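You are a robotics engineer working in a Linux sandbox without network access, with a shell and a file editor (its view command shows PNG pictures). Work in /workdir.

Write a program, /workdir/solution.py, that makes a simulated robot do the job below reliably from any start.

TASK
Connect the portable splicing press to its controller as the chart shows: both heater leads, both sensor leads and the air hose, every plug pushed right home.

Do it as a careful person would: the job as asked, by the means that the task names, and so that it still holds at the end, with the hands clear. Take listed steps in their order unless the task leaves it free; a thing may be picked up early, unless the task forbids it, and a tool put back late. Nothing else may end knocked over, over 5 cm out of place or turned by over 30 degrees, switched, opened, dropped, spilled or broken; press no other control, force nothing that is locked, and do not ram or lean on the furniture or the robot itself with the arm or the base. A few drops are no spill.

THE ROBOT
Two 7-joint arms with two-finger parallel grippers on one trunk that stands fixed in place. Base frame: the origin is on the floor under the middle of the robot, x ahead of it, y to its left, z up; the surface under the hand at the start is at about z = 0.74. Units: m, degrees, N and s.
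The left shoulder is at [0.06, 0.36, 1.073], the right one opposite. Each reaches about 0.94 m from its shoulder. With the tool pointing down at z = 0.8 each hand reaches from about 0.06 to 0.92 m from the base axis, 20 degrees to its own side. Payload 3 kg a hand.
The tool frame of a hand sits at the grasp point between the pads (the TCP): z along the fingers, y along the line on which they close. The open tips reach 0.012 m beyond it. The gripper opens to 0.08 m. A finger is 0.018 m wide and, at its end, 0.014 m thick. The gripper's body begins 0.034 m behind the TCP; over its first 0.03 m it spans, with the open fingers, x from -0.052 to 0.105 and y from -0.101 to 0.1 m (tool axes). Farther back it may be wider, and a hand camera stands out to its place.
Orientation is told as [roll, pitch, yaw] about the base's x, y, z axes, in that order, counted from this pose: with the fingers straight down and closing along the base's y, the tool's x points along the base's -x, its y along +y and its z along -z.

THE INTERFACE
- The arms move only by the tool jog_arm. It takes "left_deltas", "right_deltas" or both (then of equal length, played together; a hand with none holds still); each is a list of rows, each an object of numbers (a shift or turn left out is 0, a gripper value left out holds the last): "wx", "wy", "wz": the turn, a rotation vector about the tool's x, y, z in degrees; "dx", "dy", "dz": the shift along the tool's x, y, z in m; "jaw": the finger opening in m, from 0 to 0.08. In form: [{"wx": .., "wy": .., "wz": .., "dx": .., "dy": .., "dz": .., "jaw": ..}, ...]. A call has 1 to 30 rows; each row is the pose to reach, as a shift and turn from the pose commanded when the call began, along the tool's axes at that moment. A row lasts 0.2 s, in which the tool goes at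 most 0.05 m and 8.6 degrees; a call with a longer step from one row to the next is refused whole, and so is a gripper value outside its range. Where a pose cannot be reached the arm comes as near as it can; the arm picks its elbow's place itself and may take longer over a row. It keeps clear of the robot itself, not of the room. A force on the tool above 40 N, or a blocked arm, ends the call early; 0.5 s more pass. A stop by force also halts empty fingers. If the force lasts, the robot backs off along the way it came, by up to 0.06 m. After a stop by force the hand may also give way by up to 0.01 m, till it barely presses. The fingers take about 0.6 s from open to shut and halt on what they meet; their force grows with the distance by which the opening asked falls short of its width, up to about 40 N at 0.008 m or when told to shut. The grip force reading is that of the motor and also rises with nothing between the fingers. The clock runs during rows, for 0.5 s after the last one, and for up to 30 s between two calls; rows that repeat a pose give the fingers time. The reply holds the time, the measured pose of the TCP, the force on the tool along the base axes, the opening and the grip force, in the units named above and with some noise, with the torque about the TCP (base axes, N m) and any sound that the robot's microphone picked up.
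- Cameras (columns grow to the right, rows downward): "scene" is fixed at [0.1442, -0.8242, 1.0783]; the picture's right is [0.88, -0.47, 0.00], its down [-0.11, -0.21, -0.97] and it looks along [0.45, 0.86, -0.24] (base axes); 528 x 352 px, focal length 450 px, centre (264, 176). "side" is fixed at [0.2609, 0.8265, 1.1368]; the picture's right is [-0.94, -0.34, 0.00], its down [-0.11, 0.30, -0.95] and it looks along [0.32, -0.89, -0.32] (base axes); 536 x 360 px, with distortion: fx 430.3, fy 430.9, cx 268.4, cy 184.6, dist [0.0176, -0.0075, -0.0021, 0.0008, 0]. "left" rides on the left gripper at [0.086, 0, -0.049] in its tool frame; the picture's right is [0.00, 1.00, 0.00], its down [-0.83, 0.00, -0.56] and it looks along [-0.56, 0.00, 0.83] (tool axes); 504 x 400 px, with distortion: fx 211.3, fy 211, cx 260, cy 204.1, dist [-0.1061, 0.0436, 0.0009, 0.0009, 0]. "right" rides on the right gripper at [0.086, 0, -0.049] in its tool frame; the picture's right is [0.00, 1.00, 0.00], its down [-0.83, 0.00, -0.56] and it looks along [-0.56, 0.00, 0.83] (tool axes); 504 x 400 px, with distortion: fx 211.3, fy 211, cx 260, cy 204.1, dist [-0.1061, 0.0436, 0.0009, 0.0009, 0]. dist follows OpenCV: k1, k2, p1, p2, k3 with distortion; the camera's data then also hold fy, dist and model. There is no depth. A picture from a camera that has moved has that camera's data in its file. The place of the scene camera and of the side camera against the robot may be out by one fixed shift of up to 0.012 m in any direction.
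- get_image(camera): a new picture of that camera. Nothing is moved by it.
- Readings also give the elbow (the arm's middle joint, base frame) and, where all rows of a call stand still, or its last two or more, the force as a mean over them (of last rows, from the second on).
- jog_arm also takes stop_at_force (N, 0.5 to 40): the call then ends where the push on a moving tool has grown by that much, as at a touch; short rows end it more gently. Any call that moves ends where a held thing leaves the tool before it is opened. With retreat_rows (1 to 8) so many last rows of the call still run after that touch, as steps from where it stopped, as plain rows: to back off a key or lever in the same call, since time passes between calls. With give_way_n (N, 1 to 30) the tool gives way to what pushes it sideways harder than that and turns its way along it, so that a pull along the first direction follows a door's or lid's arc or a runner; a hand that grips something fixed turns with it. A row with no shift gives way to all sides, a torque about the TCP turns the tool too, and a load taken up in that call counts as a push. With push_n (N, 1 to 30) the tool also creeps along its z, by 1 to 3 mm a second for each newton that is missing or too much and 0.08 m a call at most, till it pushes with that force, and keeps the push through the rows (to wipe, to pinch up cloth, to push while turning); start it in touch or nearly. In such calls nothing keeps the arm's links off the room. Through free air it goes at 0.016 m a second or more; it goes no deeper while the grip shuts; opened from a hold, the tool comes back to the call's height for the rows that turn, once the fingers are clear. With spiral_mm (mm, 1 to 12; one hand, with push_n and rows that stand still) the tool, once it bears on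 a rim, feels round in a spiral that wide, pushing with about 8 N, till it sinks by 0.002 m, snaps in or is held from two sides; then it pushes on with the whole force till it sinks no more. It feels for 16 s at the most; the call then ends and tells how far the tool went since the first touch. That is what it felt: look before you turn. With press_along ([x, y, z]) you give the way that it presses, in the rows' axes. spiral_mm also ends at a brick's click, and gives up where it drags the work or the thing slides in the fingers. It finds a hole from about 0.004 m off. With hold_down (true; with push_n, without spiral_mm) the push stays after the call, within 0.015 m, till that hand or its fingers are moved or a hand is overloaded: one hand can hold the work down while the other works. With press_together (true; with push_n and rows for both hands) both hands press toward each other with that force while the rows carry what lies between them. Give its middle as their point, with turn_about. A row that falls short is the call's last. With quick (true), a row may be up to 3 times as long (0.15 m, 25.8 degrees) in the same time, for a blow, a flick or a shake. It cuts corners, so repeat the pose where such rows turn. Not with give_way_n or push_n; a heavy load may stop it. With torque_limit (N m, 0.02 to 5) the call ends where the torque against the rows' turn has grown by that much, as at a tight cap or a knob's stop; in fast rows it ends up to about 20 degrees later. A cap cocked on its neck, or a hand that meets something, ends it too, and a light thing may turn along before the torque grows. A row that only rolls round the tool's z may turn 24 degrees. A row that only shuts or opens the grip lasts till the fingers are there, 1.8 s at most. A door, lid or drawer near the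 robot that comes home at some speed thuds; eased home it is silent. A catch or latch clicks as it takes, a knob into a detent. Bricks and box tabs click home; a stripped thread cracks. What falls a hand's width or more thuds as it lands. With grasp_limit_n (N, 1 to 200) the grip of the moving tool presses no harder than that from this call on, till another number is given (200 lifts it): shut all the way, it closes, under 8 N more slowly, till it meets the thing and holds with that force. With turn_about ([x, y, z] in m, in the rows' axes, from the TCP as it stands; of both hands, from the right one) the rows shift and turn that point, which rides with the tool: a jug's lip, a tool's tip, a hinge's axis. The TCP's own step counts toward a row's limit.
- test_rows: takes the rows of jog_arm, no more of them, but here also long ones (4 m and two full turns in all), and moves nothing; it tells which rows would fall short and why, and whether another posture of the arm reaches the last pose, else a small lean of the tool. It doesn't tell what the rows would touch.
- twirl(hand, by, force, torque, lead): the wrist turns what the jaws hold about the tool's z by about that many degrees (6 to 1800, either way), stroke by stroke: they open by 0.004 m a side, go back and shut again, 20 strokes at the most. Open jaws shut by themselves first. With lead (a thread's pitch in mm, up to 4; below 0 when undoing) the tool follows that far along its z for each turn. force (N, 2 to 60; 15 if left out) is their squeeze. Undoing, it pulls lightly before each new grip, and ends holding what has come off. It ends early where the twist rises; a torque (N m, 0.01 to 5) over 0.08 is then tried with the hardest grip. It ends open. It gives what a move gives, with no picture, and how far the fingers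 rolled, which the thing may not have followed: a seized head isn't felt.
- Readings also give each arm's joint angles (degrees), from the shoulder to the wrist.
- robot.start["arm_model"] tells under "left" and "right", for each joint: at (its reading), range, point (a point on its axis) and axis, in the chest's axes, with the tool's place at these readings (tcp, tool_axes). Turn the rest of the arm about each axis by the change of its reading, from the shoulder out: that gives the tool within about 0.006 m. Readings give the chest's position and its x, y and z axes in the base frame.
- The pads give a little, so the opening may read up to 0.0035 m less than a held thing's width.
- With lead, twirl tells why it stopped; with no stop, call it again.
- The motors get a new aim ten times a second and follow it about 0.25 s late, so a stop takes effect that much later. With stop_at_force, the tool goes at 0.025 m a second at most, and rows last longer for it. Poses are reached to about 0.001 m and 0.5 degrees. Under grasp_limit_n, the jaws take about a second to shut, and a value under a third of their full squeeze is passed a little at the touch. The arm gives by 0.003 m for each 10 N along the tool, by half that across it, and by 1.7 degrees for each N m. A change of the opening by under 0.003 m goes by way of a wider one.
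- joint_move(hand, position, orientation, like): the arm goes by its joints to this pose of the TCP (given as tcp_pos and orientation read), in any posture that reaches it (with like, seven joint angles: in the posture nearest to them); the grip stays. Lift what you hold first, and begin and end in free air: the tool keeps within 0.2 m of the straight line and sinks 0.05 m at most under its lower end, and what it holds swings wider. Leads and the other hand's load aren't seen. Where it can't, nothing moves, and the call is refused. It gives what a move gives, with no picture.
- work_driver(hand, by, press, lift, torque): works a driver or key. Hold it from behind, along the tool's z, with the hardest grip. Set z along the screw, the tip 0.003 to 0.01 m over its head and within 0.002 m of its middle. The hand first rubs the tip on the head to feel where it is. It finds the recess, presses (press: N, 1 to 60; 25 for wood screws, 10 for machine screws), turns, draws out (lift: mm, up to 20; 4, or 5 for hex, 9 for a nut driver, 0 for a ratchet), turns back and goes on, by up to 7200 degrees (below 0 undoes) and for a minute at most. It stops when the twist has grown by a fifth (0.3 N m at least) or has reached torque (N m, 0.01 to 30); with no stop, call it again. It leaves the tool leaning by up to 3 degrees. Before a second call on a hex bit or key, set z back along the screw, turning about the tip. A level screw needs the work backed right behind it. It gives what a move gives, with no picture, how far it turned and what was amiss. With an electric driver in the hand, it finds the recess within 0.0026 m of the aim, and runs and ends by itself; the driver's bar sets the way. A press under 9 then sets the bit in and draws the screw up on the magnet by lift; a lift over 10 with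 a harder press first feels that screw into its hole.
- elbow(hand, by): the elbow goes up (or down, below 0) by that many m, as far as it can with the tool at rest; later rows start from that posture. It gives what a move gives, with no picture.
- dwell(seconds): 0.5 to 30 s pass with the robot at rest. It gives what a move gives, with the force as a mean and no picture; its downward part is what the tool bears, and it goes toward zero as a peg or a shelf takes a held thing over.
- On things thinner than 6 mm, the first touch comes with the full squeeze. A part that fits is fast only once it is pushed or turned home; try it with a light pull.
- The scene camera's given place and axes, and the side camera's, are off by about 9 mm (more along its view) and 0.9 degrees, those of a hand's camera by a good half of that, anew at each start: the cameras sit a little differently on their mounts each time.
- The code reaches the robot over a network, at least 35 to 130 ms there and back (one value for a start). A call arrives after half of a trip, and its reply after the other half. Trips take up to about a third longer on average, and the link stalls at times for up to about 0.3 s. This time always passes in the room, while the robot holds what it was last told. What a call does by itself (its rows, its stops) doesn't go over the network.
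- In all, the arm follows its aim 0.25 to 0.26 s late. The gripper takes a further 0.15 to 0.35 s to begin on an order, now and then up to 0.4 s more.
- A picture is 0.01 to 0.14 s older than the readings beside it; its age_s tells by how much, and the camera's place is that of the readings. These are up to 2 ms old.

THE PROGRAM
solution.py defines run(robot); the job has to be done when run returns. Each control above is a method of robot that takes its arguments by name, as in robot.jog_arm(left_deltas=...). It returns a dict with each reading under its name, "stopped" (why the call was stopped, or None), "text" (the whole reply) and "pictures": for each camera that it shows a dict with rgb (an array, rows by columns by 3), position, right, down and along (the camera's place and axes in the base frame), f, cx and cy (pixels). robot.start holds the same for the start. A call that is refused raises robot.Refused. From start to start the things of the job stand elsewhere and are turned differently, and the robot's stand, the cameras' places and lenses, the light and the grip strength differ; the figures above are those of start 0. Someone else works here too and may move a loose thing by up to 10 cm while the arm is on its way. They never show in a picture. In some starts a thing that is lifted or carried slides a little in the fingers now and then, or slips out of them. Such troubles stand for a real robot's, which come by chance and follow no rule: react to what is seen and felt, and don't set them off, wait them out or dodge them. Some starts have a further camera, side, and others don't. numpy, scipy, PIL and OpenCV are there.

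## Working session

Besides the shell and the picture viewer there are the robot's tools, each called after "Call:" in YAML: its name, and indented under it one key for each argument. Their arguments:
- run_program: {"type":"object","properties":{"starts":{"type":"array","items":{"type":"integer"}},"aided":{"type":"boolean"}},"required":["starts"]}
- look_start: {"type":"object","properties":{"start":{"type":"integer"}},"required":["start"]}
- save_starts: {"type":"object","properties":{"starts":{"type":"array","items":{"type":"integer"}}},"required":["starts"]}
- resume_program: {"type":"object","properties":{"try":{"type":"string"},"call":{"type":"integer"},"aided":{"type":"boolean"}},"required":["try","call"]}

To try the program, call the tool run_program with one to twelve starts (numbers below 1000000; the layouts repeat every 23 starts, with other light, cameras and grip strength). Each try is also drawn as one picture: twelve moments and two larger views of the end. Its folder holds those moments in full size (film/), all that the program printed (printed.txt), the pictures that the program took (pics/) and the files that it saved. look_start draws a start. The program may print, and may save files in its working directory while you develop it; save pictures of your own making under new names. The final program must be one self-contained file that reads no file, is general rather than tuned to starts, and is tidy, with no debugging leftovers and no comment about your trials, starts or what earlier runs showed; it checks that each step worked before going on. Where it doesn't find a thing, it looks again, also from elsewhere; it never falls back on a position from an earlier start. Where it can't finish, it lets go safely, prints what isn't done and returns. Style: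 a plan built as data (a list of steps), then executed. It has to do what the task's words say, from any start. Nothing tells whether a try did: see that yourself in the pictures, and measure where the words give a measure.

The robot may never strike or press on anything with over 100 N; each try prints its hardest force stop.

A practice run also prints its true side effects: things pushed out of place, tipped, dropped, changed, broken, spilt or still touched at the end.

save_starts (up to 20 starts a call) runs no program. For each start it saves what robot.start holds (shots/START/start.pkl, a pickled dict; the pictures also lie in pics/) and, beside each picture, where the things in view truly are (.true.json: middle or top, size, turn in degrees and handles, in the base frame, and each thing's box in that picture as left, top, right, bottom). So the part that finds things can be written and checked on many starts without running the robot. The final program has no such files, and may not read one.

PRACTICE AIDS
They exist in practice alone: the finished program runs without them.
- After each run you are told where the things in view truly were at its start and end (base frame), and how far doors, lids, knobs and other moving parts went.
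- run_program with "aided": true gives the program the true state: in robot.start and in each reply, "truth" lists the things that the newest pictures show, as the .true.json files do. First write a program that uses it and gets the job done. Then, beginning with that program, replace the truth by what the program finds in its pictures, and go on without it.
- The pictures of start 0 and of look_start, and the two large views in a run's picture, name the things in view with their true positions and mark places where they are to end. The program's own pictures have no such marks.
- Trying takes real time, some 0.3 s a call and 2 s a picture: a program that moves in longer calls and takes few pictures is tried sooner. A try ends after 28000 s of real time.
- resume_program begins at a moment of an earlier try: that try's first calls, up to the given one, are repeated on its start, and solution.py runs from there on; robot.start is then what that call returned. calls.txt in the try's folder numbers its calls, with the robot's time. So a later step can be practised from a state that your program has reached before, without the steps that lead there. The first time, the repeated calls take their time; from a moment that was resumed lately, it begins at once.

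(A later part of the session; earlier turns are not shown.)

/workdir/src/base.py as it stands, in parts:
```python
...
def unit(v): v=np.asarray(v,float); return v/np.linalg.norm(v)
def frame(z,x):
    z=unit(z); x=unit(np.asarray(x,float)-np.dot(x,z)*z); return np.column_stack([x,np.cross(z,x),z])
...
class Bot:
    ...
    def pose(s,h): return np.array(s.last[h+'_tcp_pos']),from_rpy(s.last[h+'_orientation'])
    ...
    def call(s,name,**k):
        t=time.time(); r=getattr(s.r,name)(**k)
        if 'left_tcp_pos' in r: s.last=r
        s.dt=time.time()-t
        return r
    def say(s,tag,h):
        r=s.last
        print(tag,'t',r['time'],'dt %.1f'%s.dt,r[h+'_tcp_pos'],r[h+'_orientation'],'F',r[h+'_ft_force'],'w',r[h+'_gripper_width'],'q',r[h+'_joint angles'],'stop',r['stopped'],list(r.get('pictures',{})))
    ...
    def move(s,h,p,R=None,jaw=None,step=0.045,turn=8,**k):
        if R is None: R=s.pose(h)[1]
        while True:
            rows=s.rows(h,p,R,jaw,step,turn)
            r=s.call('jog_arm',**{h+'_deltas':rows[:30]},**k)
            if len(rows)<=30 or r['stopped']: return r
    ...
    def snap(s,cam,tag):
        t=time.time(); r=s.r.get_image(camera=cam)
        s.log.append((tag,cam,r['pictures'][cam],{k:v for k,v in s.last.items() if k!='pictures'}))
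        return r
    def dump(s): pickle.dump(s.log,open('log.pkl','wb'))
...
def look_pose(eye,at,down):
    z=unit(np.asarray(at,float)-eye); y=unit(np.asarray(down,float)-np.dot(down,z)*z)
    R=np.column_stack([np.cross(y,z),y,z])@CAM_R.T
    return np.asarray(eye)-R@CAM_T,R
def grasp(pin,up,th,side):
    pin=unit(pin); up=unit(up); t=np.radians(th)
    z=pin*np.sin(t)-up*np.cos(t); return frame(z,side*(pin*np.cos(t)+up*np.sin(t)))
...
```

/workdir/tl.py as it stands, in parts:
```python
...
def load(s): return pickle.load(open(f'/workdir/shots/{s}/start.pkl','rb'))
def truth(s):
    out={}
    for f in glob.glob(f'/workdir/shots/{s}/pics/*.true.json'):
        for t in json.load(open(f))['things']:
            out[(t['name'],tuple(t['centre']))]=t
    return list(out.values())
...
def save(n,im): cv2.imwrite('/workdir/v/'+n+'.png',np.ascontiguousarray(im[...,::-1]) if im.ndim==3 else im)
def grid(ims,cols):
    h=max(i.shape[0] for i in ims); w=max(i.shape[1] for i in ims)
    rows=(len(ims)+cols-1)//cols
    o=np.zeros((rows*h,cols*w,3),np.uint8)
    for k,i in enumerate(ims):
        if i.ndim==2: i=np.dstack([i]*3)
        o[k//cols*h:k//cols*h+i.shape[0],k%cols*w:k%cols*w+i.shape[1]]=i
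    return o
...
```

```bash
cd /workdir; cat src/base.py; cat src/e5.py; cat tl.py; cat sh.py; cat t_mach.py
```

```text
import time, pickle
import numpy as np, cv2
from scipy.spatial.transform import Rotation as Rot
R0=np.diag([-1.,1.,-1.])
def rv(v): return Rot.from_rotvec(np.asarray(v,float),degrees=True).as_matrix()
def vr(R): return Rot.from_matrix(R).as_rotvec(degrees=True)
def from_rpy(o): return Rot.from_euler('xyz',o,degrees=True).as_matrix()@R0
def to_rpy(R): return Rot.from_matrix(R@R0).as_euler('xyz',degrees=True)
def unit(v): v=np.asarray(v,float); return v/np.linalg.norm(v)
def frame(z,x):
    z=unit(z); x=unit(np.asarray(x,float)-np.dot(x,z)*z); return np.column_stack([x,np.cross(z,x),z])
class Kin:
    def __init__(s,start,side):
        m=start['arm_model'][side]; o=np.array(start['chest position'])
        s.at=np.array(m['at']); s.lo,s.hi=np.array(m['range']).T
        s.pt=np.array(m['point'])+o; s.ax=np.array([unit(a) for a in m['axis']])
        s.p=np.array(m['tcp'])+o; s.R=Rot.from_matrix(np.array(m['tool_axes']).T).as_matrix()
    def fk(s,q):
        Rs=Rot.from_rotvec(s.ax*np.radians(np.asarray(q)-s.at)[:,None]).as_matrix()
        R=np.eye(3); t=np.zeros(3); P=np.empty((7,3)); A=np.empty((7,3))
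        for i in range(7):
            P[i]=R@s.pt[i]+t; A[i]=R@s.ax[i]
            t=t+R@(s.pt[i]-Rs[i]@s.pt[i]); R=R@Rs[i]
        return R@s.p+t,R@s.R,P,A
    def ik(s,p,R,q,margin=3,it=100,center=0.0):
        q=np.array(q,float); mid=(s.lo+s.hi)/2; half=(s.hi-s.lo)/2
        for k in range(it):
            a,B,P,A=s.fk(q)
            e=np.r_[p-a,0.3*np.radians(vr(R@B.T))]
            if np.linalg.norm(e)<2e-4 and (center==0 or k>it*0.7): break
            J=np.vstack([np.cross(A,a-P).T,0.3*A.T])
            u=(q-mid)/half
            w=np.ones(7)
            for _ in range(2):
                Jw=J*w; Ji=Jw.T@np.linalg.inv(Jw@Jw.T+1e-4*np.eye(6))
                dq=w*(Ji@e)
                if center and k<it*0.7: dq+=w*((np.eye(7)-Ji@Jw)@(-center*u**7))
                n=q+np.degrees(dq); w=np.where((n>s.hi-margin)&(dq>0)&(q>s.hi-margin-1)|(n<s.lo+margin)&(dq<0)&(q<s.lo+margin+1),0,w)
            dq=np.degrees(dq); dq*=min(1,15/max(1e-9,abs(dq).max()))
            q=np.clip(q+dq,s.lo+margin,s.hi-margin)
        return q,np.linalg.norm(e)
class Bot:
    def __init__(s,robot):
        s.r=robot; s.last=robot.start; s.n=0; s.log=[]
        s.kin={h:Kin(robot.start,h) for h in('left','right')} if 'arm_model' in robot.start else None
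    def pose(s,h): return np.array(s.last[h+'_tcp_pos']),from_rpy(s.last[h+'_orientation'])
    def q(s,h): return np.array(s.last[h+'_joint angles'])
    def call(s,name,**k):
        t=time.time(); r=getattr(s.r,name)(**k)
        if 'left_tcp_pos' in r: s.last=r
        s.dt=time.time()-t
        return r
    def say(s,tag,h):
        r=s.last
        print(tag,'t',r['time'],'dt %.1f'%s.dt,r[h+'_tcp_pos'],r[h+'_orientation'],'F',r[h+'_ft_force'],'w',r[h+'_gripper_width'],'q',r[h+'_joint angles'],'stop',r['stopped'],list(r.get('pictures',{})))
    def rows(s,h,p,R,jaw=None,step=0.045,turn=8):
        a,A=s.pose(h); d=A.T@(np.asarray(p)-a); w=vr(A.T@R)
        n=int(max(1,np.ceil(np.linalg.norm(d)/step),np.ceil(np.linalg.norm(w)/turn)))
        out=[]
        for i in range(1,n+1):
            r=dict(zip(('dx','dy','dz','wx','wy','wz'),map(float,np.r_[d,w]*i/n)))
            if jaw is not None: r['jaw']=jaw
            out.append(r)
        return out
    def move(s,h,p,R=None,jaw=None,step=0.045,turn=8,**k):
        if R is None: R=s.pose(h)[1]
        while True:
            rows=s.rows(h,p,R,jaw,step,turn)
            r=s.call('jog_arm',**{h+'_deltas':rows[:30]},**k)
            if len(rows)<=30 or r['stopped']: return r
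    def jm(s,h,p,R,like=None):
        k={} if like is None else {'like':[float(x) for x in like]}
        return s.call('joint_move',hand=h,position=[float(x) for x in p],orientation=[float(x) for x in to_rpy(R)],**k)
    def snap(s,cam,tag):
        t=time.time(); r=s.r.get_image(camera=cam)
        s.log.append((tag,cam,r['pictures'][cam],{k:v for k,v in s.last.items() if k!='pictures'}))
        return r
    def dump(s): pickle.dump(s.log,open('log.pkl','wb'))
CAM_T=np.array([0.086,0,-0.049]); CAM_R=frame([-0.5624,0,0.8269],[0,1,0])
def look_pose(eye,at,down):
    z=unit(np.asarray(at,float)-eye); y=unit(np.asarray(down,float)-np.dot(down,z)*z)
    R=np.column_stack([np.cross(y,z),y,z])@CAM_R.T
    return np.asarray(eye)-R@CAM_T,R
def grasp(pin,up,th,side):
    pin=unit(pin); up=unit(up); t=np.radians(th)
    z=pin*np.sin(t)-up*np.cos(t); return frame(z,side*(pin*np.cos(t)+up*np.sin(t)))
Z=np.array([0,0,1.])
def settle(b,h,p,R,n=3,tol=0.0004):
    for i in range(n):
        if np.linalg.norm(b.pose(h)[0]-p)<tol: break
        rows=b.rows(h,p,R); b.call('jog_arm',**{h+'_deltas':rows+rows[-1:]})
    return ((b.pose(h)[0]-p)*1e3).round(1)
def tr(b,name,near):
    T=[t for t in b.r.get_image(camera='side')['truth'] if t['name'].startswith(name) and 'plug' in t['name']]
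    t=min(T,key=lambda t:np.linalg.norm(np.array(t['centre'])-near)); return t['centre'],t['yaw'],t['tilt']
def extra(r): 
    return [l for l in r['text'].split('\n') if not l.startswith(('left_','right_','chest','time','left joints','right joints'))]
def run(robot):
    b=Bot(robot); h='left'
    a=np.radians(-10.118); n=np.array([np.cos(a),np.sin(a),0]); l=np.cross(Z,n)
    try:
        for name,c,yaw,half,r_,S,L in [('yellow',[0.536,0.151,0.747],10,0.0255,0.007,[0.6617,0.053,0.7848],0.025),
                                  ('black',[0.488,0.353,0.75],2,0.0285,0.01,[0.6898,0.2107,0.7846],0.027),
                                  ('blue',[0.602,0.276,0.748],-8,0.0255,0.008,[0.6802,0.1564,0.8798],0.023)]:
            c=np.array(c); S=np.array(S); y=np.radians(yaw); pin=np.array([-np.sin(y),np.cos(y),0]); th=30
            R=grasp(pin,Z,th,-1); p=c+pin*(half-0.013-L); p[2]=0.7557
            b.move(h,p+Z*0.12,from_rpy([0,0,0]),jaw=0.035)
            b.move(h,p+Z*0.12,R,jaw=0.035); b.say('over',h); b.snap(h,'over')
            b.move(h,p+Z*0.015,R); print(settle(b,h,p+Z*0.015,R)); b.snap(h,'near')
            b.move(h,p,R,step=0.005); b.say('down',h)
            b.call('jog_arm',left_deltas=[{'jaw':0.0}]*2); b.say('shut',h)
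            a,A=b.pose(h); tip=A.T@(c+pin*half-a); tip[1]=0
            b.move(h,p+Z*0.1,R); b.say('up',h); b.snap(h,'up')
            R2=grasp(n,Z,th,-1)
            def at(gap,off=(0,0,0)): return S-n*gap+off-R2@tip
            b.move(h,at(0.06)+Z*0.05,R2); b.say('hover',h)
            eye=S-n*0.10-l*0.2+Z*0.03; pl,Rl=look_pose(eye,S-n*0.02+Z*0.03,[0,0,1]); 
            if name=='yellow': b.move('right',pl+Z*0.1,Rl)
            b.move('right',pl,Rl); b.say('watch','right')
            d=R2.T@n
            def depth(): 
                a,A=b.pose(h); return ((a+A@tip-S)@np.column_stack([-n,l,Z])*1e3).round(1)
            b.move(h,at(0.008),R2); print(settle(b,h,at(0.008),R2)); b.snap(h,'h8'); b.snap('right','h8')
            for k in range(16):
                r=b.call('jog_arm',left_deltas=[dict(zip(('dx','dy','dz'),map(float,d*0.002)))]*3)
                if k>2: print(depth(),r['left_ft_force'],r['left_moment'],r['stopped'],extra(r))
                if r['left_ft_force'][0]<-22 or r['stopped']: break
            b.snap('right','in')
            print('pull')
            for k in range(9):
                r=b.call('jog_arm',left_deltas=[dict(zip(('dx','dy','dz'),map(float,-d*0.003)))]*3)
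                print(depth(),r['left_ft_force'],r['stopped'],extra(r))
                if r['left_ft_force'][0]>22 or r['stopped']: break
            off=l*0.0025+Z*0.002
            b.move(h,at(0.006),R2); b.move(h,at(0.004,off),R2); print(depth())
            r=b.call('jog_arm',left_deltas=[{}]*3,push_n=18,spiral_mm=6,press_along=[float(x) for x in d]); print('spiral',r['time'],b.dt,depth(),r['left_ft_force'],r['stopped'],extra(r))
            b.snap('right','sp')
            b.call('jog_arm',left_deltas=[{'jaw':2*r_+0.012}]*2); print(extra(b.last))
            a,A=b.pose(h); b.move(h,a-n*0.01+Z*0.05); b.move(h,a-n*0.08+Z*0.15); print(extra(b.last))
            b.snap('right','done')
    finally:
        b.dump()
import pickle, json, numpy as np, cv2, glob, os
def load(s): return pickle.load(open(f'/workdir/shots/{s}/start.pkl','rb'))
def truth(s):
    out={}
    for f in glob.glob(f'/workdir/shots/{s}/pics/*.true.json'):
        for t in json.load(open(f))['things']:
            out[(t['name'],tuple(t['centre']))]=t
    return list(out.values())
def up(im,k): return cv2.resize(im,None,fx=k,fy=k,interpolation=cv2.INTER_CUBIC)
def save(n,im): cv2.imwrite('/workdir/v/'+n+'.png',np.ascontiguousarray(im[...,::-1]) if im.ndim==3 else im)
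def grid(ims,cols):
    h=max(i.shape[0] for i in ims); w=max(i.shape[1] for i in ims)
    rows=(len(ims)+cols-1)//cols
    o=np.zeros((rows*h,cols*w,3),np.uint8)
    for k,i in enumerate(ims):
        if i.ndim==2: i=np.dstack([i]*3)
        o[k//cols*h:k//cols*h+i.shape[0],k%cols*w:k%cols*w+i.shape[1]]=i
    return o
class Cam:
    def __init__(s,p):
        s.rgb=p['rgb']; s.o=np.array(p['position'],float)
        from scipy.spatial.transform import Rotation as Rot
        s.R=Rot.from_matrix(np.column_stack([p['right'],p['down'],p['along']])).as_matrix()
        s.K=np.array([[p['f'],0,p['cx']],[0,p.get('fy',p['f']),p['cy']],[0,0,1.]]); s.d=np.array(p.get('dist',np.zeros(5)),float)
    def proj(s,P):
        c=(np.asarray(P,float)-s.o)@s.R; x=c[...,0]/c[...,2]; y=c[...,1]/c[...,2]; r=x*x+y*y
        k1,k2,p1,p2,k3=s.d; g=1+r*(k1+r*(k2+r*k3))
        return np.stack([s.K[0,0]*(x*g+2*p1*x*y+p2*(r+2*x*x))+s.K[0,2],s.K[1,1]*(y*g+p1*(r+2*y*y)+2*p2*x*y)+s.K[1,2]],-1)
    def ray(s,uv):
        n=cv2.undistortPointsIter(np.asarray(uv,float).reshape(-1,1,2),s.K,s.d,None,None,(3,30,1e-9)).reshape(-1,2)
        v=np.c_[n,np.ones(len(n))]@s.R.T
        return v/np.linalg.norm(v,axis=1,keepdims=True)
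    def ortho(s,o,u,v,w,h,res):
        a,b=np.meshgrid((np.arange(w)-(w-1)/2)*res,(np.arange(h)-(h-1)/2)*res)
        m=s.proj(np.array(o)+a[...,None]*np.array(u)+b[...,None]*np.array(v)).astype(np.float32)
        return cv2.remap(s.rgb,m[...,0],m[...,1],cv2.INTER_CUBIC)
def ruler(im,step):
    im=im.copy(); h,w=im.shape[:2]
    for k in range(-100,100):
        x=int(round((w-1)/2+k*step)); y=int(round((h-1)/2+k*step))
        L=20 if k%5==0 else 8
        cv2.line(im,(x,0),(x,L),(255,0,255)); cv2.line(im,(0,y),(L,y),(255,0,255))
    return im
import sys
from tl import *
run=glob.glob('runs/%s*'%sys.argv[1])[-1]
L=pickle.load(open(run+'/log.pkl','rb'))
idx=[int(a) for a in sys.argv[2:]] or range(len(L))
ims=[]
for i in idx:
    l=L[i]; im=(l[2]['rgb'][::-1,::-1] if l[1] in('left','right') else l[2]['rgb']).copy()
    cv2.putText(im,'%d %s %s'%(i,l[1][0],l[0]),(5,im.shape[0]-8),0,0.6,(255,0,255),2); ims.append(im)
save('a',grid(ims,4 if len(ims)>6 else 3 if len(ims)>4 else 2)); print(len(L))
import time
exec(open('src/p0_head.py').read()+open('src/p1_cam.py').read())
import tl
for s in range(23):
    d=tl.load(s); T={t['name'][:7]:t for t in tl.truth(s) if 'press' in t['name']}
    out=[]; M={}
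    for name,h,k,off in(('press','left','portabl',0.0605),('controller','right','press c',0.022)):
        t=time.process_time(); m=find_machine(View(d['pictures'][h],h,np.zeros(6)),name,0.74); t=time.process_time()-t
        if m is None: out.append('%s none'%name); continue
        M[name]=m
        e='' if k not in T else str(((m.world([off,0,0])-T[k]['centre'])[:2]*1e3).round())+' %.0f'%(m.yaw-90-T[k]['yaw'])
        out.append('%s %s %.1f %s %.1fs'%(name[0],m.origin.round(3),m.yaw,e,t))
    if len(M)==2: out.append('corner in ctrl frame %s'%M['controller'].local(M['press'].world([0,-.15,0]))[:2].round(3))
    print(s,*out)
```

View /workdir/start0/pics/000_scene.png

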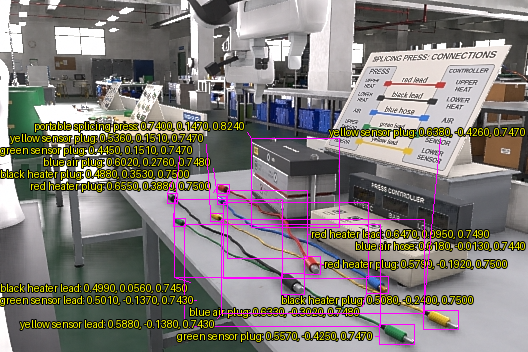

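```bash
cd /workdir; cat > /tmp/a.py <<'E'
from tl import *
ims=[]
for s in (0,3,15,16,2,18):
    d=load(s)
    for h in('left','right'): ims.append(d['pictures'][h]['rgb'][::-1,::-1].copy())
save('a',grid(ims,4))
d=load(0); print(d.keys()); print(d['arm_model'])
for t in truth(0): print(t)
E
PYTHONPATH=. python /tmp/a.py; cat rs.sh; cat ikt.py; ls v
```

```text
#!/bin/bash
ls -d /workdir/runs/* | tail -${1:-1}
import sys; sys.path.insert(0,'src')
from base import *
from tl import load
d=load(0); K={h:Kin(d,h) for h in('left','right')}
def grasp(pin,up,th,side):
    pin=unit(pin); up=unit(up); t=np.radians(th)
    z=pin*np.sin(t)-up*np.cos(t); return frame(z,side*(pin*np.cos(t)+up*np.sin(t)))
def best(h,p,R):
    k=K[h]; out=[]
    for q7 in(-160,-70,16,100):
        q0=k.at.copy(); q0[6]=q7
        q,e=k.ik(np.array(p),R,q0,center=0.3,it=120)
        m=np.minimum(q-k.lo,k.hi-q).min()
        if e<1e-3: out.append((m,q,k.fk(q)[2][3]))
    if not out: return 'none'
    m,q,el=max(out,key=lambda o:o[0]); return 'm%3d %s elbow %s'%(m,np.round(q).astype(int),el.round(2))
for name,h,ps,pin,up in [('pickL','left',[(0.4,0.3,.752),(0.6,0.1,.752),(0.75,0.45,.752)],(0,1,0),(0,0,1)),
   ('pickR','right',[(0.4,-0.3,.752),(0.6,-0.1,.752),(0.8,-0.4,.752)],(0,-1,0),(0,0,1)),
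   ('press','left',[(0.61,0.05,.785),(0.61,0.3,.785),(0.79,0.0,.785),(0.79,0.35,.845)],(1,0,0),(0,0,1)),
   ('ctrl','right',[(0.66,0.06,.82),(0.66,-0.3,.82),(0.84,0.0,.82),(0.84,-0.3,.82)],(0,0,-1),(1,0,0))]:
    for side,th in[(-1,22),(1,35),(1,45),(1,55)]:
        for p in ps:
            u=up if name!='ctrl' else (-1,0,0)
            print(name,side,th,p,best(h,p,grasp(pin,u,th,side)))
a.png
b.pngTraceback (most recent call last):
  File "/tmp/a.py", line 1, in <module>
    from tl import *
  File "/workdir/tl.py", line 1, in <module>
    import pickle, json, numpy as np, cv2, glob, os
ModuleNotFoundError: No module named 'cv2'
```

View /workdir/v/a.png

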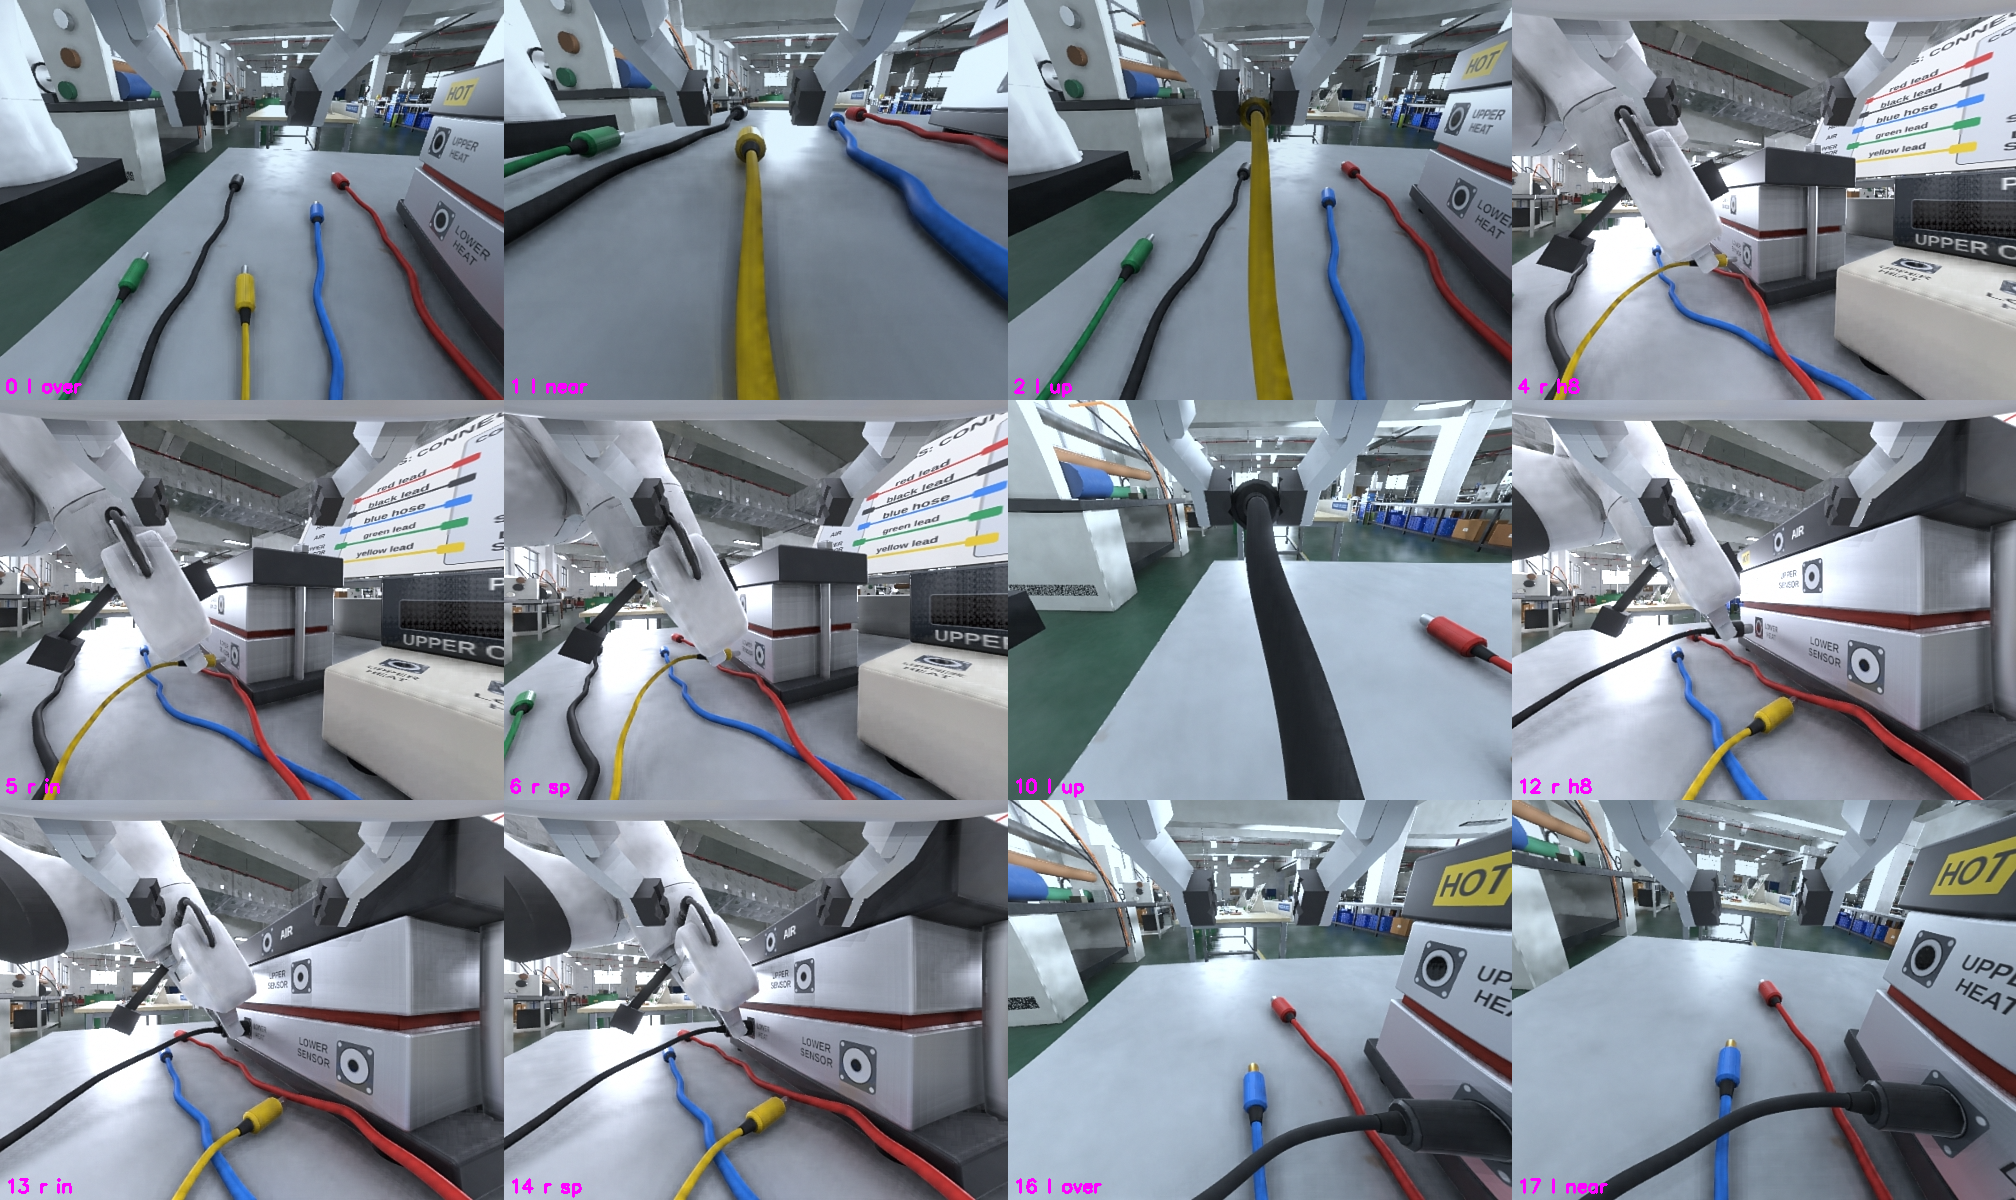

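```bash
cd /workdir; cp /tmp/a.py a.py; python a.py
```

```text
dict_keys(['stopped', 'text', 'time', 'left_tcp_pos', 'left_orientation', 'left_ft_force', 'left_moment', 'left_gripper_width', 'left_grip_force', 'left_joint angles', 'left_elbow', 'right_tcp_pos', 'right_orientation', 'right_ft_force', 'right_moment', 'right_gripper_width', 'right_grip_force', 'right_joint angles', 'right_elbow', 'chest position', 'chest axes', 'pictures', 'arm_model'])
{'left': {'at': [12.75, 11.99, 3.64, 109.77, -0.89, 58.26, 16.78], 'range': [[-164.0, 164.0], [-99.0, 99.0], [-164.0, 164.0], [6.0, 174.0], [-164.0, 164.0], [-33.0, 179.0], [-209.0, 119.0]], 'point': [[0.06, 0.36, 0.0], [0.06, 0.36, 0.0], [0.124, 0.3455, 0.3091], [0.2014, 0.3226, 0.292], [0.556, 0.217, 0.1602], [0.556, 0.217, 0.1602], [0.6403, 0.1916, 0.0532]], 'axis': [[0.0, 0.0, -1.0], [0.2208, 0.9753, 0.0], [-0.2027, 0.0459, -0.9782], [0.2809, 0.9597, -0.0132], [-0.8143, 0.2455, 0.526], [0.2887, 0.9574, 0.0], [-0.0001, 0.0, 1.0]], 'slides': [False, False, False, False, False, False, False], 'tcp': [0.6403, 0.1916, -0.0468], 'tool_axes': [[-1.0, 0.0, -0.0001], [0.0, 1.0, 0.0], [0.0001, 0.0, -1.0]]}, 'right': {'at': [9.32, -19.54, 8.01, 135.04, 2.97, 64.36, 15.59], 'range': [[-164.0, 164.0], [-99.0, 99.0], [-164.0, 164.0], [6.0, 174.0], [-164.0, 164.0], [-33.0, 179.0], [-209.0, 119.0]], 'point': [[0.06, -0.36, 0.0], [0.06, -0.36, 0.0], [-0.0443, -0.3771, 0.2978], [0.0298, -0.3533, 0.3251], [0.3964, -0.2466, 0.2332], [0.3964, -0.2466, 0.2332], [0.4812, -0.2229, 0.1262]], 'axis': [[0.0, 0.0, 1.0], [-0.1619, 0.9868, 0.0], [-0.3301, -0.0542, 0.9424], [-0.2899, 0.9559, -0.0466], [0.8683, 0.2423, -0.4328], [-0.2687, 0.9632, 0.0001], [0.0, 0.0001, -1.0]], 'slides': [False, False, False, False, False, False, False], 'tcp': [0.4812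, -0.2229, 0.0262], 'tool_axes': [[-1.0, 0.0, 0.0], [0.0, 1.0, 0.0001], [0.0, 0.0001, -1.0]]}}
{'name': 'red heater lead', 'centre': [0.647, 0.095, 0.749], 'corners': [[0.658, 0.362, 0.75], [0.658, 0.362, 0.75], [0.587, -0.167, 0.75], [0.587, -0.167, 0.75]], 'top_z': 0.759, 'box': [0, 89, 367, 152]}
{'name': 'red heater plug', 'centre': [0.655, 0.388, 0.75], 'size': [0.02, 0.02, 0.057], 'yaw': 7.0, 'tilt': 90, 'foot_top_z': [0.736, 0.764], 'box': [366, 129, 404, 146]}
{'name': 'red heater plug', 'centre': [0.579, -0.192, 0.75], 'size': [0.02, 0.02, 0.057], 'yaw': 163.0, 'tilt': 90, 'foot_top_z': [0.736, 0.764], 'box': [-13, 79, 5, 98]}
{'name': 'black heater lead', 'centre': [0.499, 0.056, 0.745], 'corners': [[0.508, -0.214, 0.75], [0.489, 0.326, 0.75], [0.489, 0.326, 0.75], [0.508, -0.214, 0.75]], 'top_z': 0.751, 'box': [-35, -27, 340, 26]}
{'name': 'black heater plug', 'centre': [0.488, 0.353, 0.75], 'size': [0.02, 0.02, 0.057], 'yaw': 2.0, 'tilt': 90, 'foot_top_z': [0.739, 0.761], 'box': [380, -4, 416, 4]}
{'name': 'black heater plug', 'centre': [0.508, -0.24, 0.75], 'size': [0.02, 0.02, 0.057], 'yaw': -173.0, 'tilt': 89, 'foot_top_z': [0.739, 0.761]}
{'name': 'blue air hose', 'centre': [0.618, -0.013, 0.744], 'corners': [[0.635, -0.278, 0.748], [0.6, 0.253, 0.748], [0.6, 0.253, 0.748], [0.635, -0.278, 0.748]], 'top_z': 0.748, 'box': [-12, 86, 302, 138]}
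{'name': 'blue air plug', 'centre': [0.602, 0.276, 0.748], 'size': [0.016, 0.016, 0.051], 'yaw': -8.0, 'tilt': 90, 'foot_top_z': [0.74, 0.756], 'box': [301, 92, 337, 107]}
{'name': 'blue air plug', 'centre': [0.633, -0.302, 0.748], 'size': [0.016, 0.016, 0.051], 'yaw': -6.0, 'tilt': 90, 'foot_top_z': [0.74, 0.756]}
{'name': 'green sensor lead', 'centre': [0.501, -0.137, 0.743], 'corners': [[0.553, -0.402, 0.747], [0.45, 0.128, 0.747], [0.45, 0.128, 0.747], [0.553, -0.402, 0.747]], 'top_z': 0.747, 'box': [-35, -27, -2, -1]}
{'name': 'green sensor plug', 'centre': [0.445, 0.151, 0.747], 'size': [0.014, 0.014, 0.051], 'yaw': 11.0, 'tilt': 90, 'foot_top_z': [0.74, 0.754]}
{'name': 'green sensor plug', 'centre': [0.557, -0.425, 0.747], 'size': [0.014, 0.014, 0.051], 'yaw': -169.0, 'tilt': 90, 'foot_top_z': [0.74, 0.754]}
{'name': 'yellow sensor lead', 'centre': [0.588, -0.138, 0.743], 'corners': [[0.634, -0.403, 0.747], [0.54, 0.128, 0.747], [0.54, 0.128, 0.747], [0.634, -0.403, 0.747]], 'top_z': 0.747, 'box': [-19, 39, 207, 112]}
{'name': 'yellow sensor plug', 'centre': [0.536, 0.151, 0.747], 'size': [0.014, 0.014, 0.051], 'yaw': 10.0, 'tilt': 90, 'foot_top_z': [0.74, 0.754], 'box': [206, 35, 246, 53]}
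{'name': 'yellow sensor plug', 'centre': [0.638, -0.426, 0.747], 'size': [0.014, 0.014, 0.051], 'yaw': -170.0, 'tilt': 90, 'foot_top_z': [0.74, 0.754]}
{'name': 'portable splicing press', 'centre': [0.74, 0.147, 0.824], 'size': [0.3, 0.12, 0.168], 'yaw': -100.0, 'tilt': 0, 'foot_top_z': [0.74, 0.908], 'box': [79, 138, 359, 286]}
```

View /workdir/v/a.png

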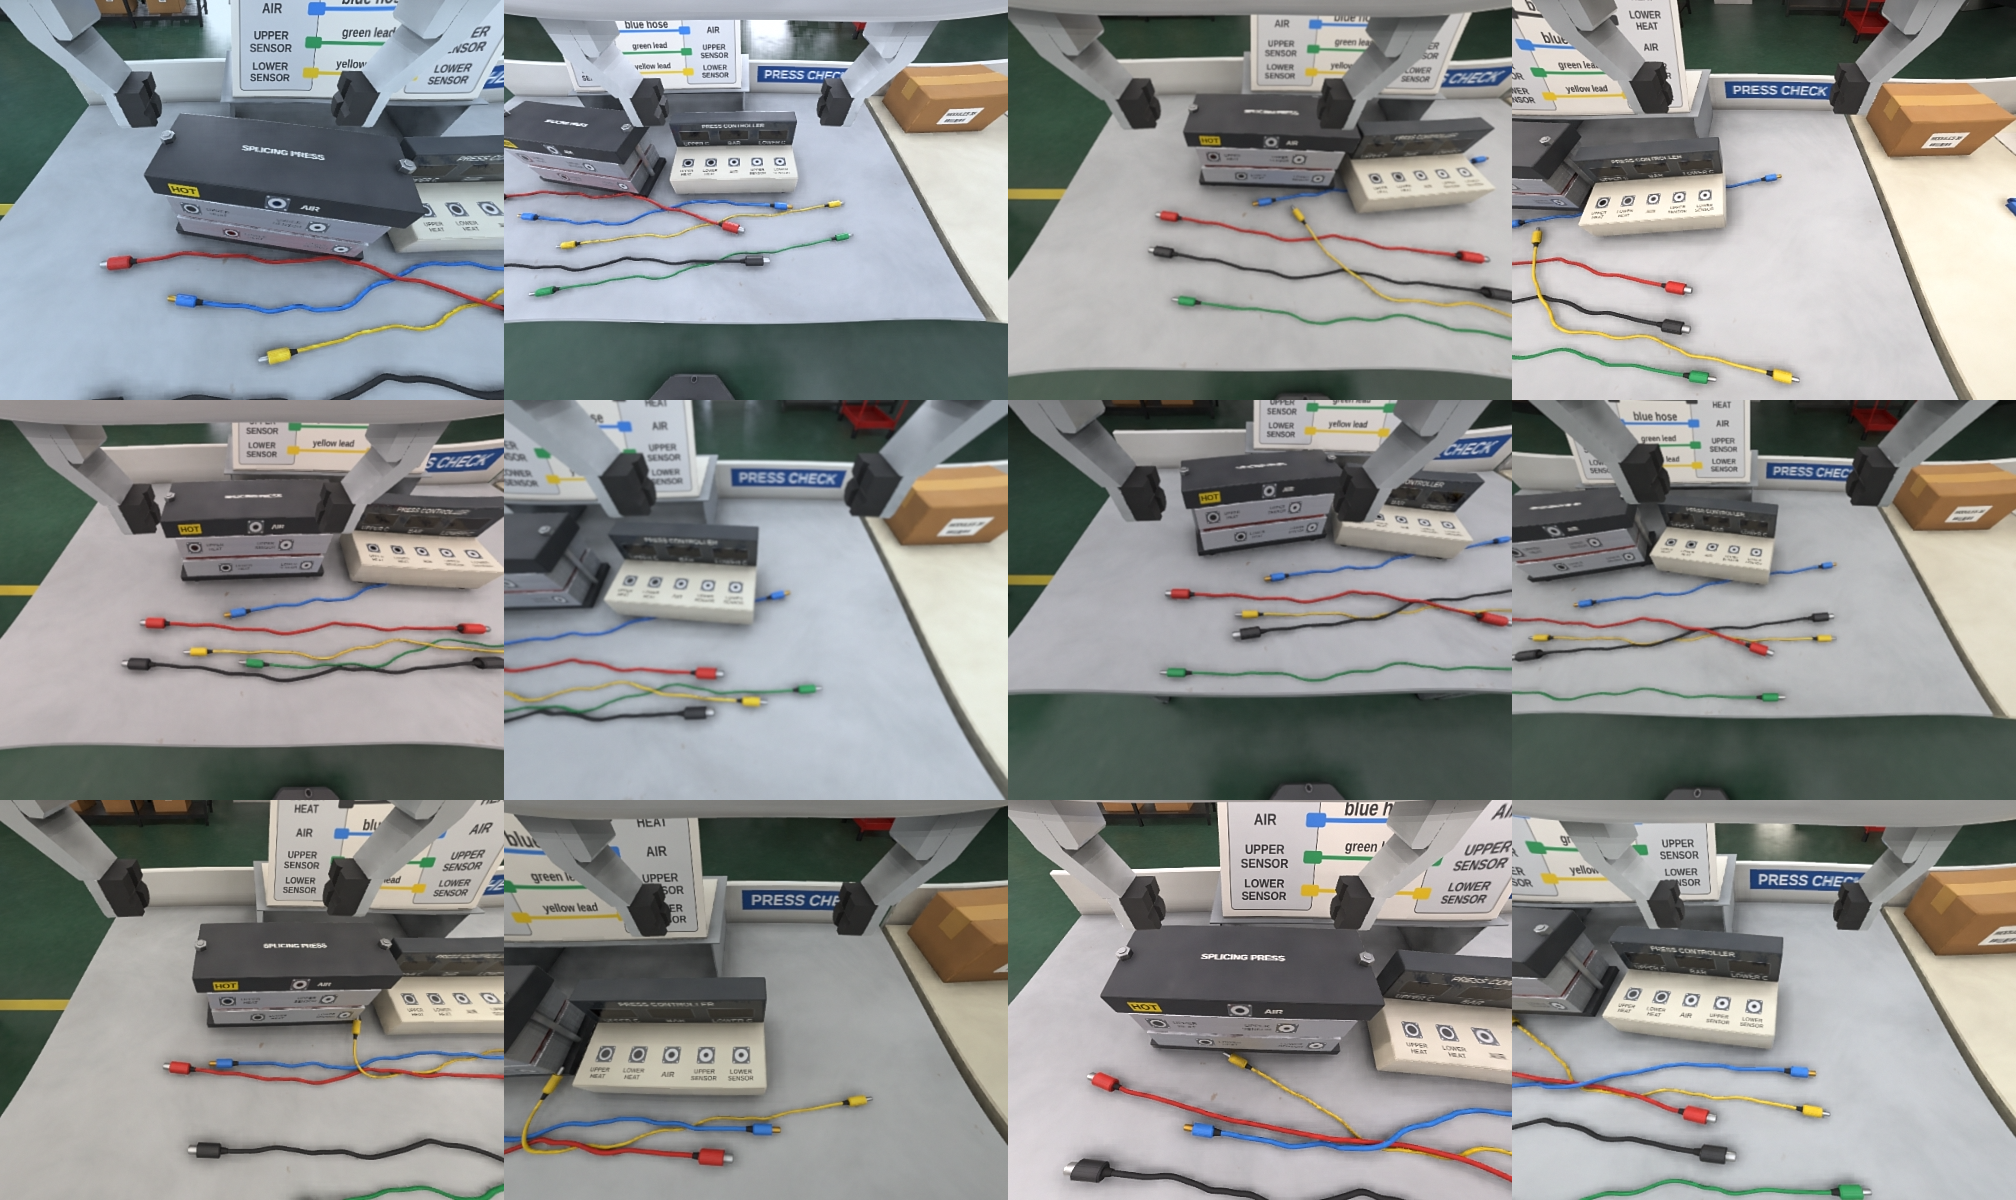

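```bash
cd /workdir; cat > a.py <<'E'
from tl import *
for s in (15,16,3):
    print(s)
    for t in truth(s):
        if 'blue' in t['name'] or 'press' in t['name']: print('  ',{k:v for k,v in t.items() if k!='box'})
E
python a.py; python t_mach.py
```

```text
15
   {'name': 'blue air hose', 'centre': [0.676, -0.037, 0.744], 'corners': [[0.731, -0.301, 0.746], [0.619, 0.227, 0.748], [0.619, 0.227, 0.748], [0.731, -0.301, 0.746]], 'top_z': 0.748}
   {'name': 'blue air plug', 'centre': [0.614, 0.25, 0.748], 'size': [0.016, 0.016, 0.051], 'yaw': -168.0, 'tilt': 90, 'foot_top_z': [0.74, 0.756]}
   {'name': 'blue air plug', 'centre': [0.736, -0.324, 0.75], 'size': [0.016, 0.016, 0.051], 'yaw': 75.0, 'tilt': 98, 'foot_top_z': [0.738, 0.762]}
   {'name': 'portable splicing press', 'centre': [0.757, 0.221, 0.824], 'size': [0.3, 0.12, 0.168], 'yaw': -88.0, 'tilt': 0, 'foot_top_z': [0.74, 0.908]}
16
   {'name': 'blue air hose', 'centre': [0.73, -0.123, 0.744], 'corners': [[0.786, -0.387, 0.748], [0.674, 0.142, 0.748], [0.674, 0.142, 0.748], [0.786, -0.387, 0.748]], 'top_z': 0.748}
   {'name': 'blue air plug', 'centre': [0.669, 0.165, 0.748], 'size': [0.016, 0.016, 0.051], 'yaw': -168.0, 'tilt': 90, 'foot_top_z': [0.74, 0.756]}
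   {'name': 'blue air plug', 'centre': [0.791, -0.41, 0.748], 'size': [0.016, 0.016, 0.051], 'yaw': -168.0, 'tilt': 90, 'foot_top_z': [0.74, 0.756]}
   {'name': 'portable splicing press', 'centre': [0.818, 0.197, 0.824], 'size': [0.3, 0.12, 0.168], 'yaw': -78.0, 'tilt': 0, 'foot_top_z': [0.74, 0.908]}
3
   {'name': 'blue air hose', 'centre': [0.755, -0.105, 0.744], 'corners': [[0.815, -0.368, 0.748], [0.695, 0.158, 0.748], [0.695, 0.158, 0.748], [0.815, -0.368, 0.748]], 'top_z': 0.748}
   {'name': 'blue air plug', 'centre': [0.69, 0.181, 0.748], 'size': [0.016, 0.016, 0.051], 'yaw': -167.0, 'tilt': 90, 'foot_top_z': [0.74, 0.756]}
   {'name': 'blue air plug', 'centre': [0.82, -0.391, 0.748], 'size': [0.016, 0.016, 0.051], 'yaw': -167.0, 'tilt': 90, 'foot_top_z': [0.74, 0.756]}
   {'name': 'portable splicing press', 'centre': [0.788, 0.172, 0.824], 'size': [0.3, 0.12, 0.168], 'yaw': -92.0, 'tilt': 0, 'foot_top_z': [0.74, 0.908]}
0 p [0.674 0.154 0.743] -9.7 [-7. -3.] 0 0.6s c [ 0.725 -0.194  0.735] 1.1  0.4s corner in ctrl frame [-0.073  0.202]
1 p [0.65  0.114 0.732] -10.7 [ 3. -6.] -1 0.7s c [ 0.7   -0.207  0.747] -5.9 [-9.  1.] -1 0.4s corner in ctrl frame [-0.095  0.165]
2 p [0.646 0.278 0.748] 1.4  0.7s c [ 0.671 -0.064  0.736] 0.4 [-4. -4.] 0 0.4s corner in ctrl frame [-0.02   0.192]
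3 p [0.733 0.181 0.738] -2.6 [5. 6.] -1 0.6s c [ 0.728 -0.145  0.745] 5.1  0.4s corner in ctrl frame [0.014 0.176]
4 p [0.769 0.244 0.74 ] -7.7 [-4. -8.] -1 0.6s controller none
5 press none c [ 0.749 -0.076  0.747] -14.3  0.4s
6 p [0.744 0.138 0.745] 1.3 [ 0. -2.] 0 0.6s c [ 0.791 -0.202  0.735] 4.4  0.4s corner in ctrl frame [-0.029  0.192]
7 p [0.799 0.15  0.739] 14.2 [ 5. -7.] 0 0.6s controller none
8 p [0.699 0.144 0.741] -1.0 [-5.  6.] 0 0.5s c [ 0.727 -0.205  0.741] -4.6  0.4s corner in ctrl frame [-0.047  0.196]
9 p [0.764 0.1   0.734] -1.3 [ 5. -3.] -0 0.5s c [ 0.854 -0.224  0.729] -8.3  0.4s corner in ctrl frame [-0.118  0.159]
10 press none c [ 0.778 -0.059  0.742] -5.8  0.4s
11 p [0.743 0.148 0.744] 3.4 [-5. -1.] 0 0.7s c [ 0.809 -0.203  0.733] 10.6  0.4s corner in ctrl frame [-0.019  0.208]
12 p [0.623 0.162 0.744] 5.5 [-2. -0.] 1 0.7s c [ 0.711 -0.169  0.744] 4.8  0.4s corner in ctrl frame [-0.058  0.188]
13 p [0.773 0.2   0.739] 2.9 [3. 5.] -0 0.8s c [ 0.809 -0.16   0.738] -2.6  0.4s corner in ctrl frame [-0.039  0.208]
14 p [0.648 0.275 0.739] 3.3  0.7s c [ 0.662 -0.045  0.739] 0.6 [-9. -7.] 1 0.4s corner in ctrl frame [-0.004  0.17 ]
15 p [0.698 0.22  0.735] 2.6 [1. 2.] 1 0.8s c [ 0.719 -0.136  0.752] -4.6  0.4s corner in ctrl frame [-0.031  0.204]
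16 p [0.758 0.186 0.743] 11.8 [-1.  2.] -0 0.8s c [ 0.794 -0.125  0.755] -10.0  0.5s corner in ctrl frame [-0.033  0.161]
17 p [0.749 0.189 0.739] 12.6 [-1. -1.] -0 1.0s c [ 0.788 -0.127  0.751] 1.3  0.5s corner in ctrl frame [-0.002  0.17 ]
18 p [0.676 0.131 0.74 ] -2.2 [-2.  1.] -0 0.8s c [ 0.684 -0.222  0.735] -6.6  0.6s corner in ctrl frame [-0.037  0.2  ]
19 p [0.722 0.134 0.741] 1.1 [-12.   2.] 0 1.0s c [ 0.775 -0.186  0.741] -11.2  0.4s corner in ctrl frame [-0.082  0.157]
20 p [0.725 0.198 0.733] -3.7  0.8s c [ 0.719 -0.16   0.74 ] -1.8 [-1. -3.] 1 0.4s corner in ctrl frame [-0.01   0.208]
21 p [0.713 0.273 0.74 ] -12.1  0.7s c [ 0.718 -0.073  0.741] 1.9 [-3.  3.] -1 0.4s corner in ctrl frame [-0.03  0.2 ]
22 p [0.777 0.15  0.748] -0.8 [ 3. -2.] 0 0.5s c [ 0.845 -0.178  0.734] 4.8  0.4s corner in ctrl frame [-0.054  0.183]
```

```bash
cd /workdir; cat > src/e6.py <<'E'
def extra(r): 
    return [l for l in r['text'].split('\n') if not l.startswith(('left_','right_','chest','time','left joints','right joints'))]
def run(robot):
    b=Bot(robot); h='right'
    try:
        c=np.array([0.736,-0.326,0.7557]); pin=unit([0.2,-1,0]); R=grasp(pin,Z,-18,1)
        pl,Rl=look_pose([0.5,-0.05,0.86],[0.72,-0.22,0.74],[0,0,1])
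        b.move('left',[0.45,0.15,1.05]); b.move('left',pl,Rl); b.say('watch','left'); b.snap('left','0')
        b.move(h,c+Z*0.2-np.array([0.1,0,0]),R,jaw=0.04); b.say('over',h); b.snap(h,'over')
        b.move(h,c+Z*0.1,R); b.move(h,c+Z*0.02,R,stop_at_force=10); b.move(h,c,R,stop_at_force=10); b.say('down',h); b.snap(h,'down')
        b.call('jog_arm',right_deltas=[{'jaw':0.0}]*2); b.say('shut',h)
        b.move(h,c+np.array([0,-0.02,0.005]),R,stop_at_force=10); b.say('out',h)
        for k in range(1,5):
            b.move(h,c+np.array([-0.05*k,-0.02,0.005]),R,stop_at_force=10); b.say('drag',h); b.snap('left','drag')
        b.call('jog_arm',right_deltas=[{'jaw':0.04}]*2)
        a,A=b.pose(h); b.move(h,a+Z*0.2)
        y=np.radians(-4.6); n=np.array([np.cos(y),np.sin(y),0]); l=np.cross(Z,n)
        g=np.array([0.719,-0.136,0.858])+n*0.073-l*0.11; R=frame(-Z,-l)
        b.move(h,g+Z*0.08,R,jaw=0.08); b.snap(h,'grip'); b.snap('left','grip')
        b.move(h,g,R,stop_at_force=10); b.say('down',h); b.snap(h,'grip')
        b.call('jog_arm',right_deltas=[{'jaw':0.0}]*2); b.say('shut',h)
        for k in range(7):
            b.call('jog_arm',right_deltas=[{'dz':-0.005}]*3); b.say('lift',h); print(b.last['right_moment'],extra(b.last))
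            if b.last['stopped']: break
        b.snap('left','lifted'); b.snap(h,'lifted')
        b.move(h,g,R,step=0.005); b.say('set',h)
        b.call('jog_arm',right_deltas=[{'jaw':0.08}]*2); b.move(h,g+Z*0.08,R); b.snap('left','end')
    finally:
        b.dump()
E
cat src/base.py src/e6.py > solution.py
```

```text
(no output)
```

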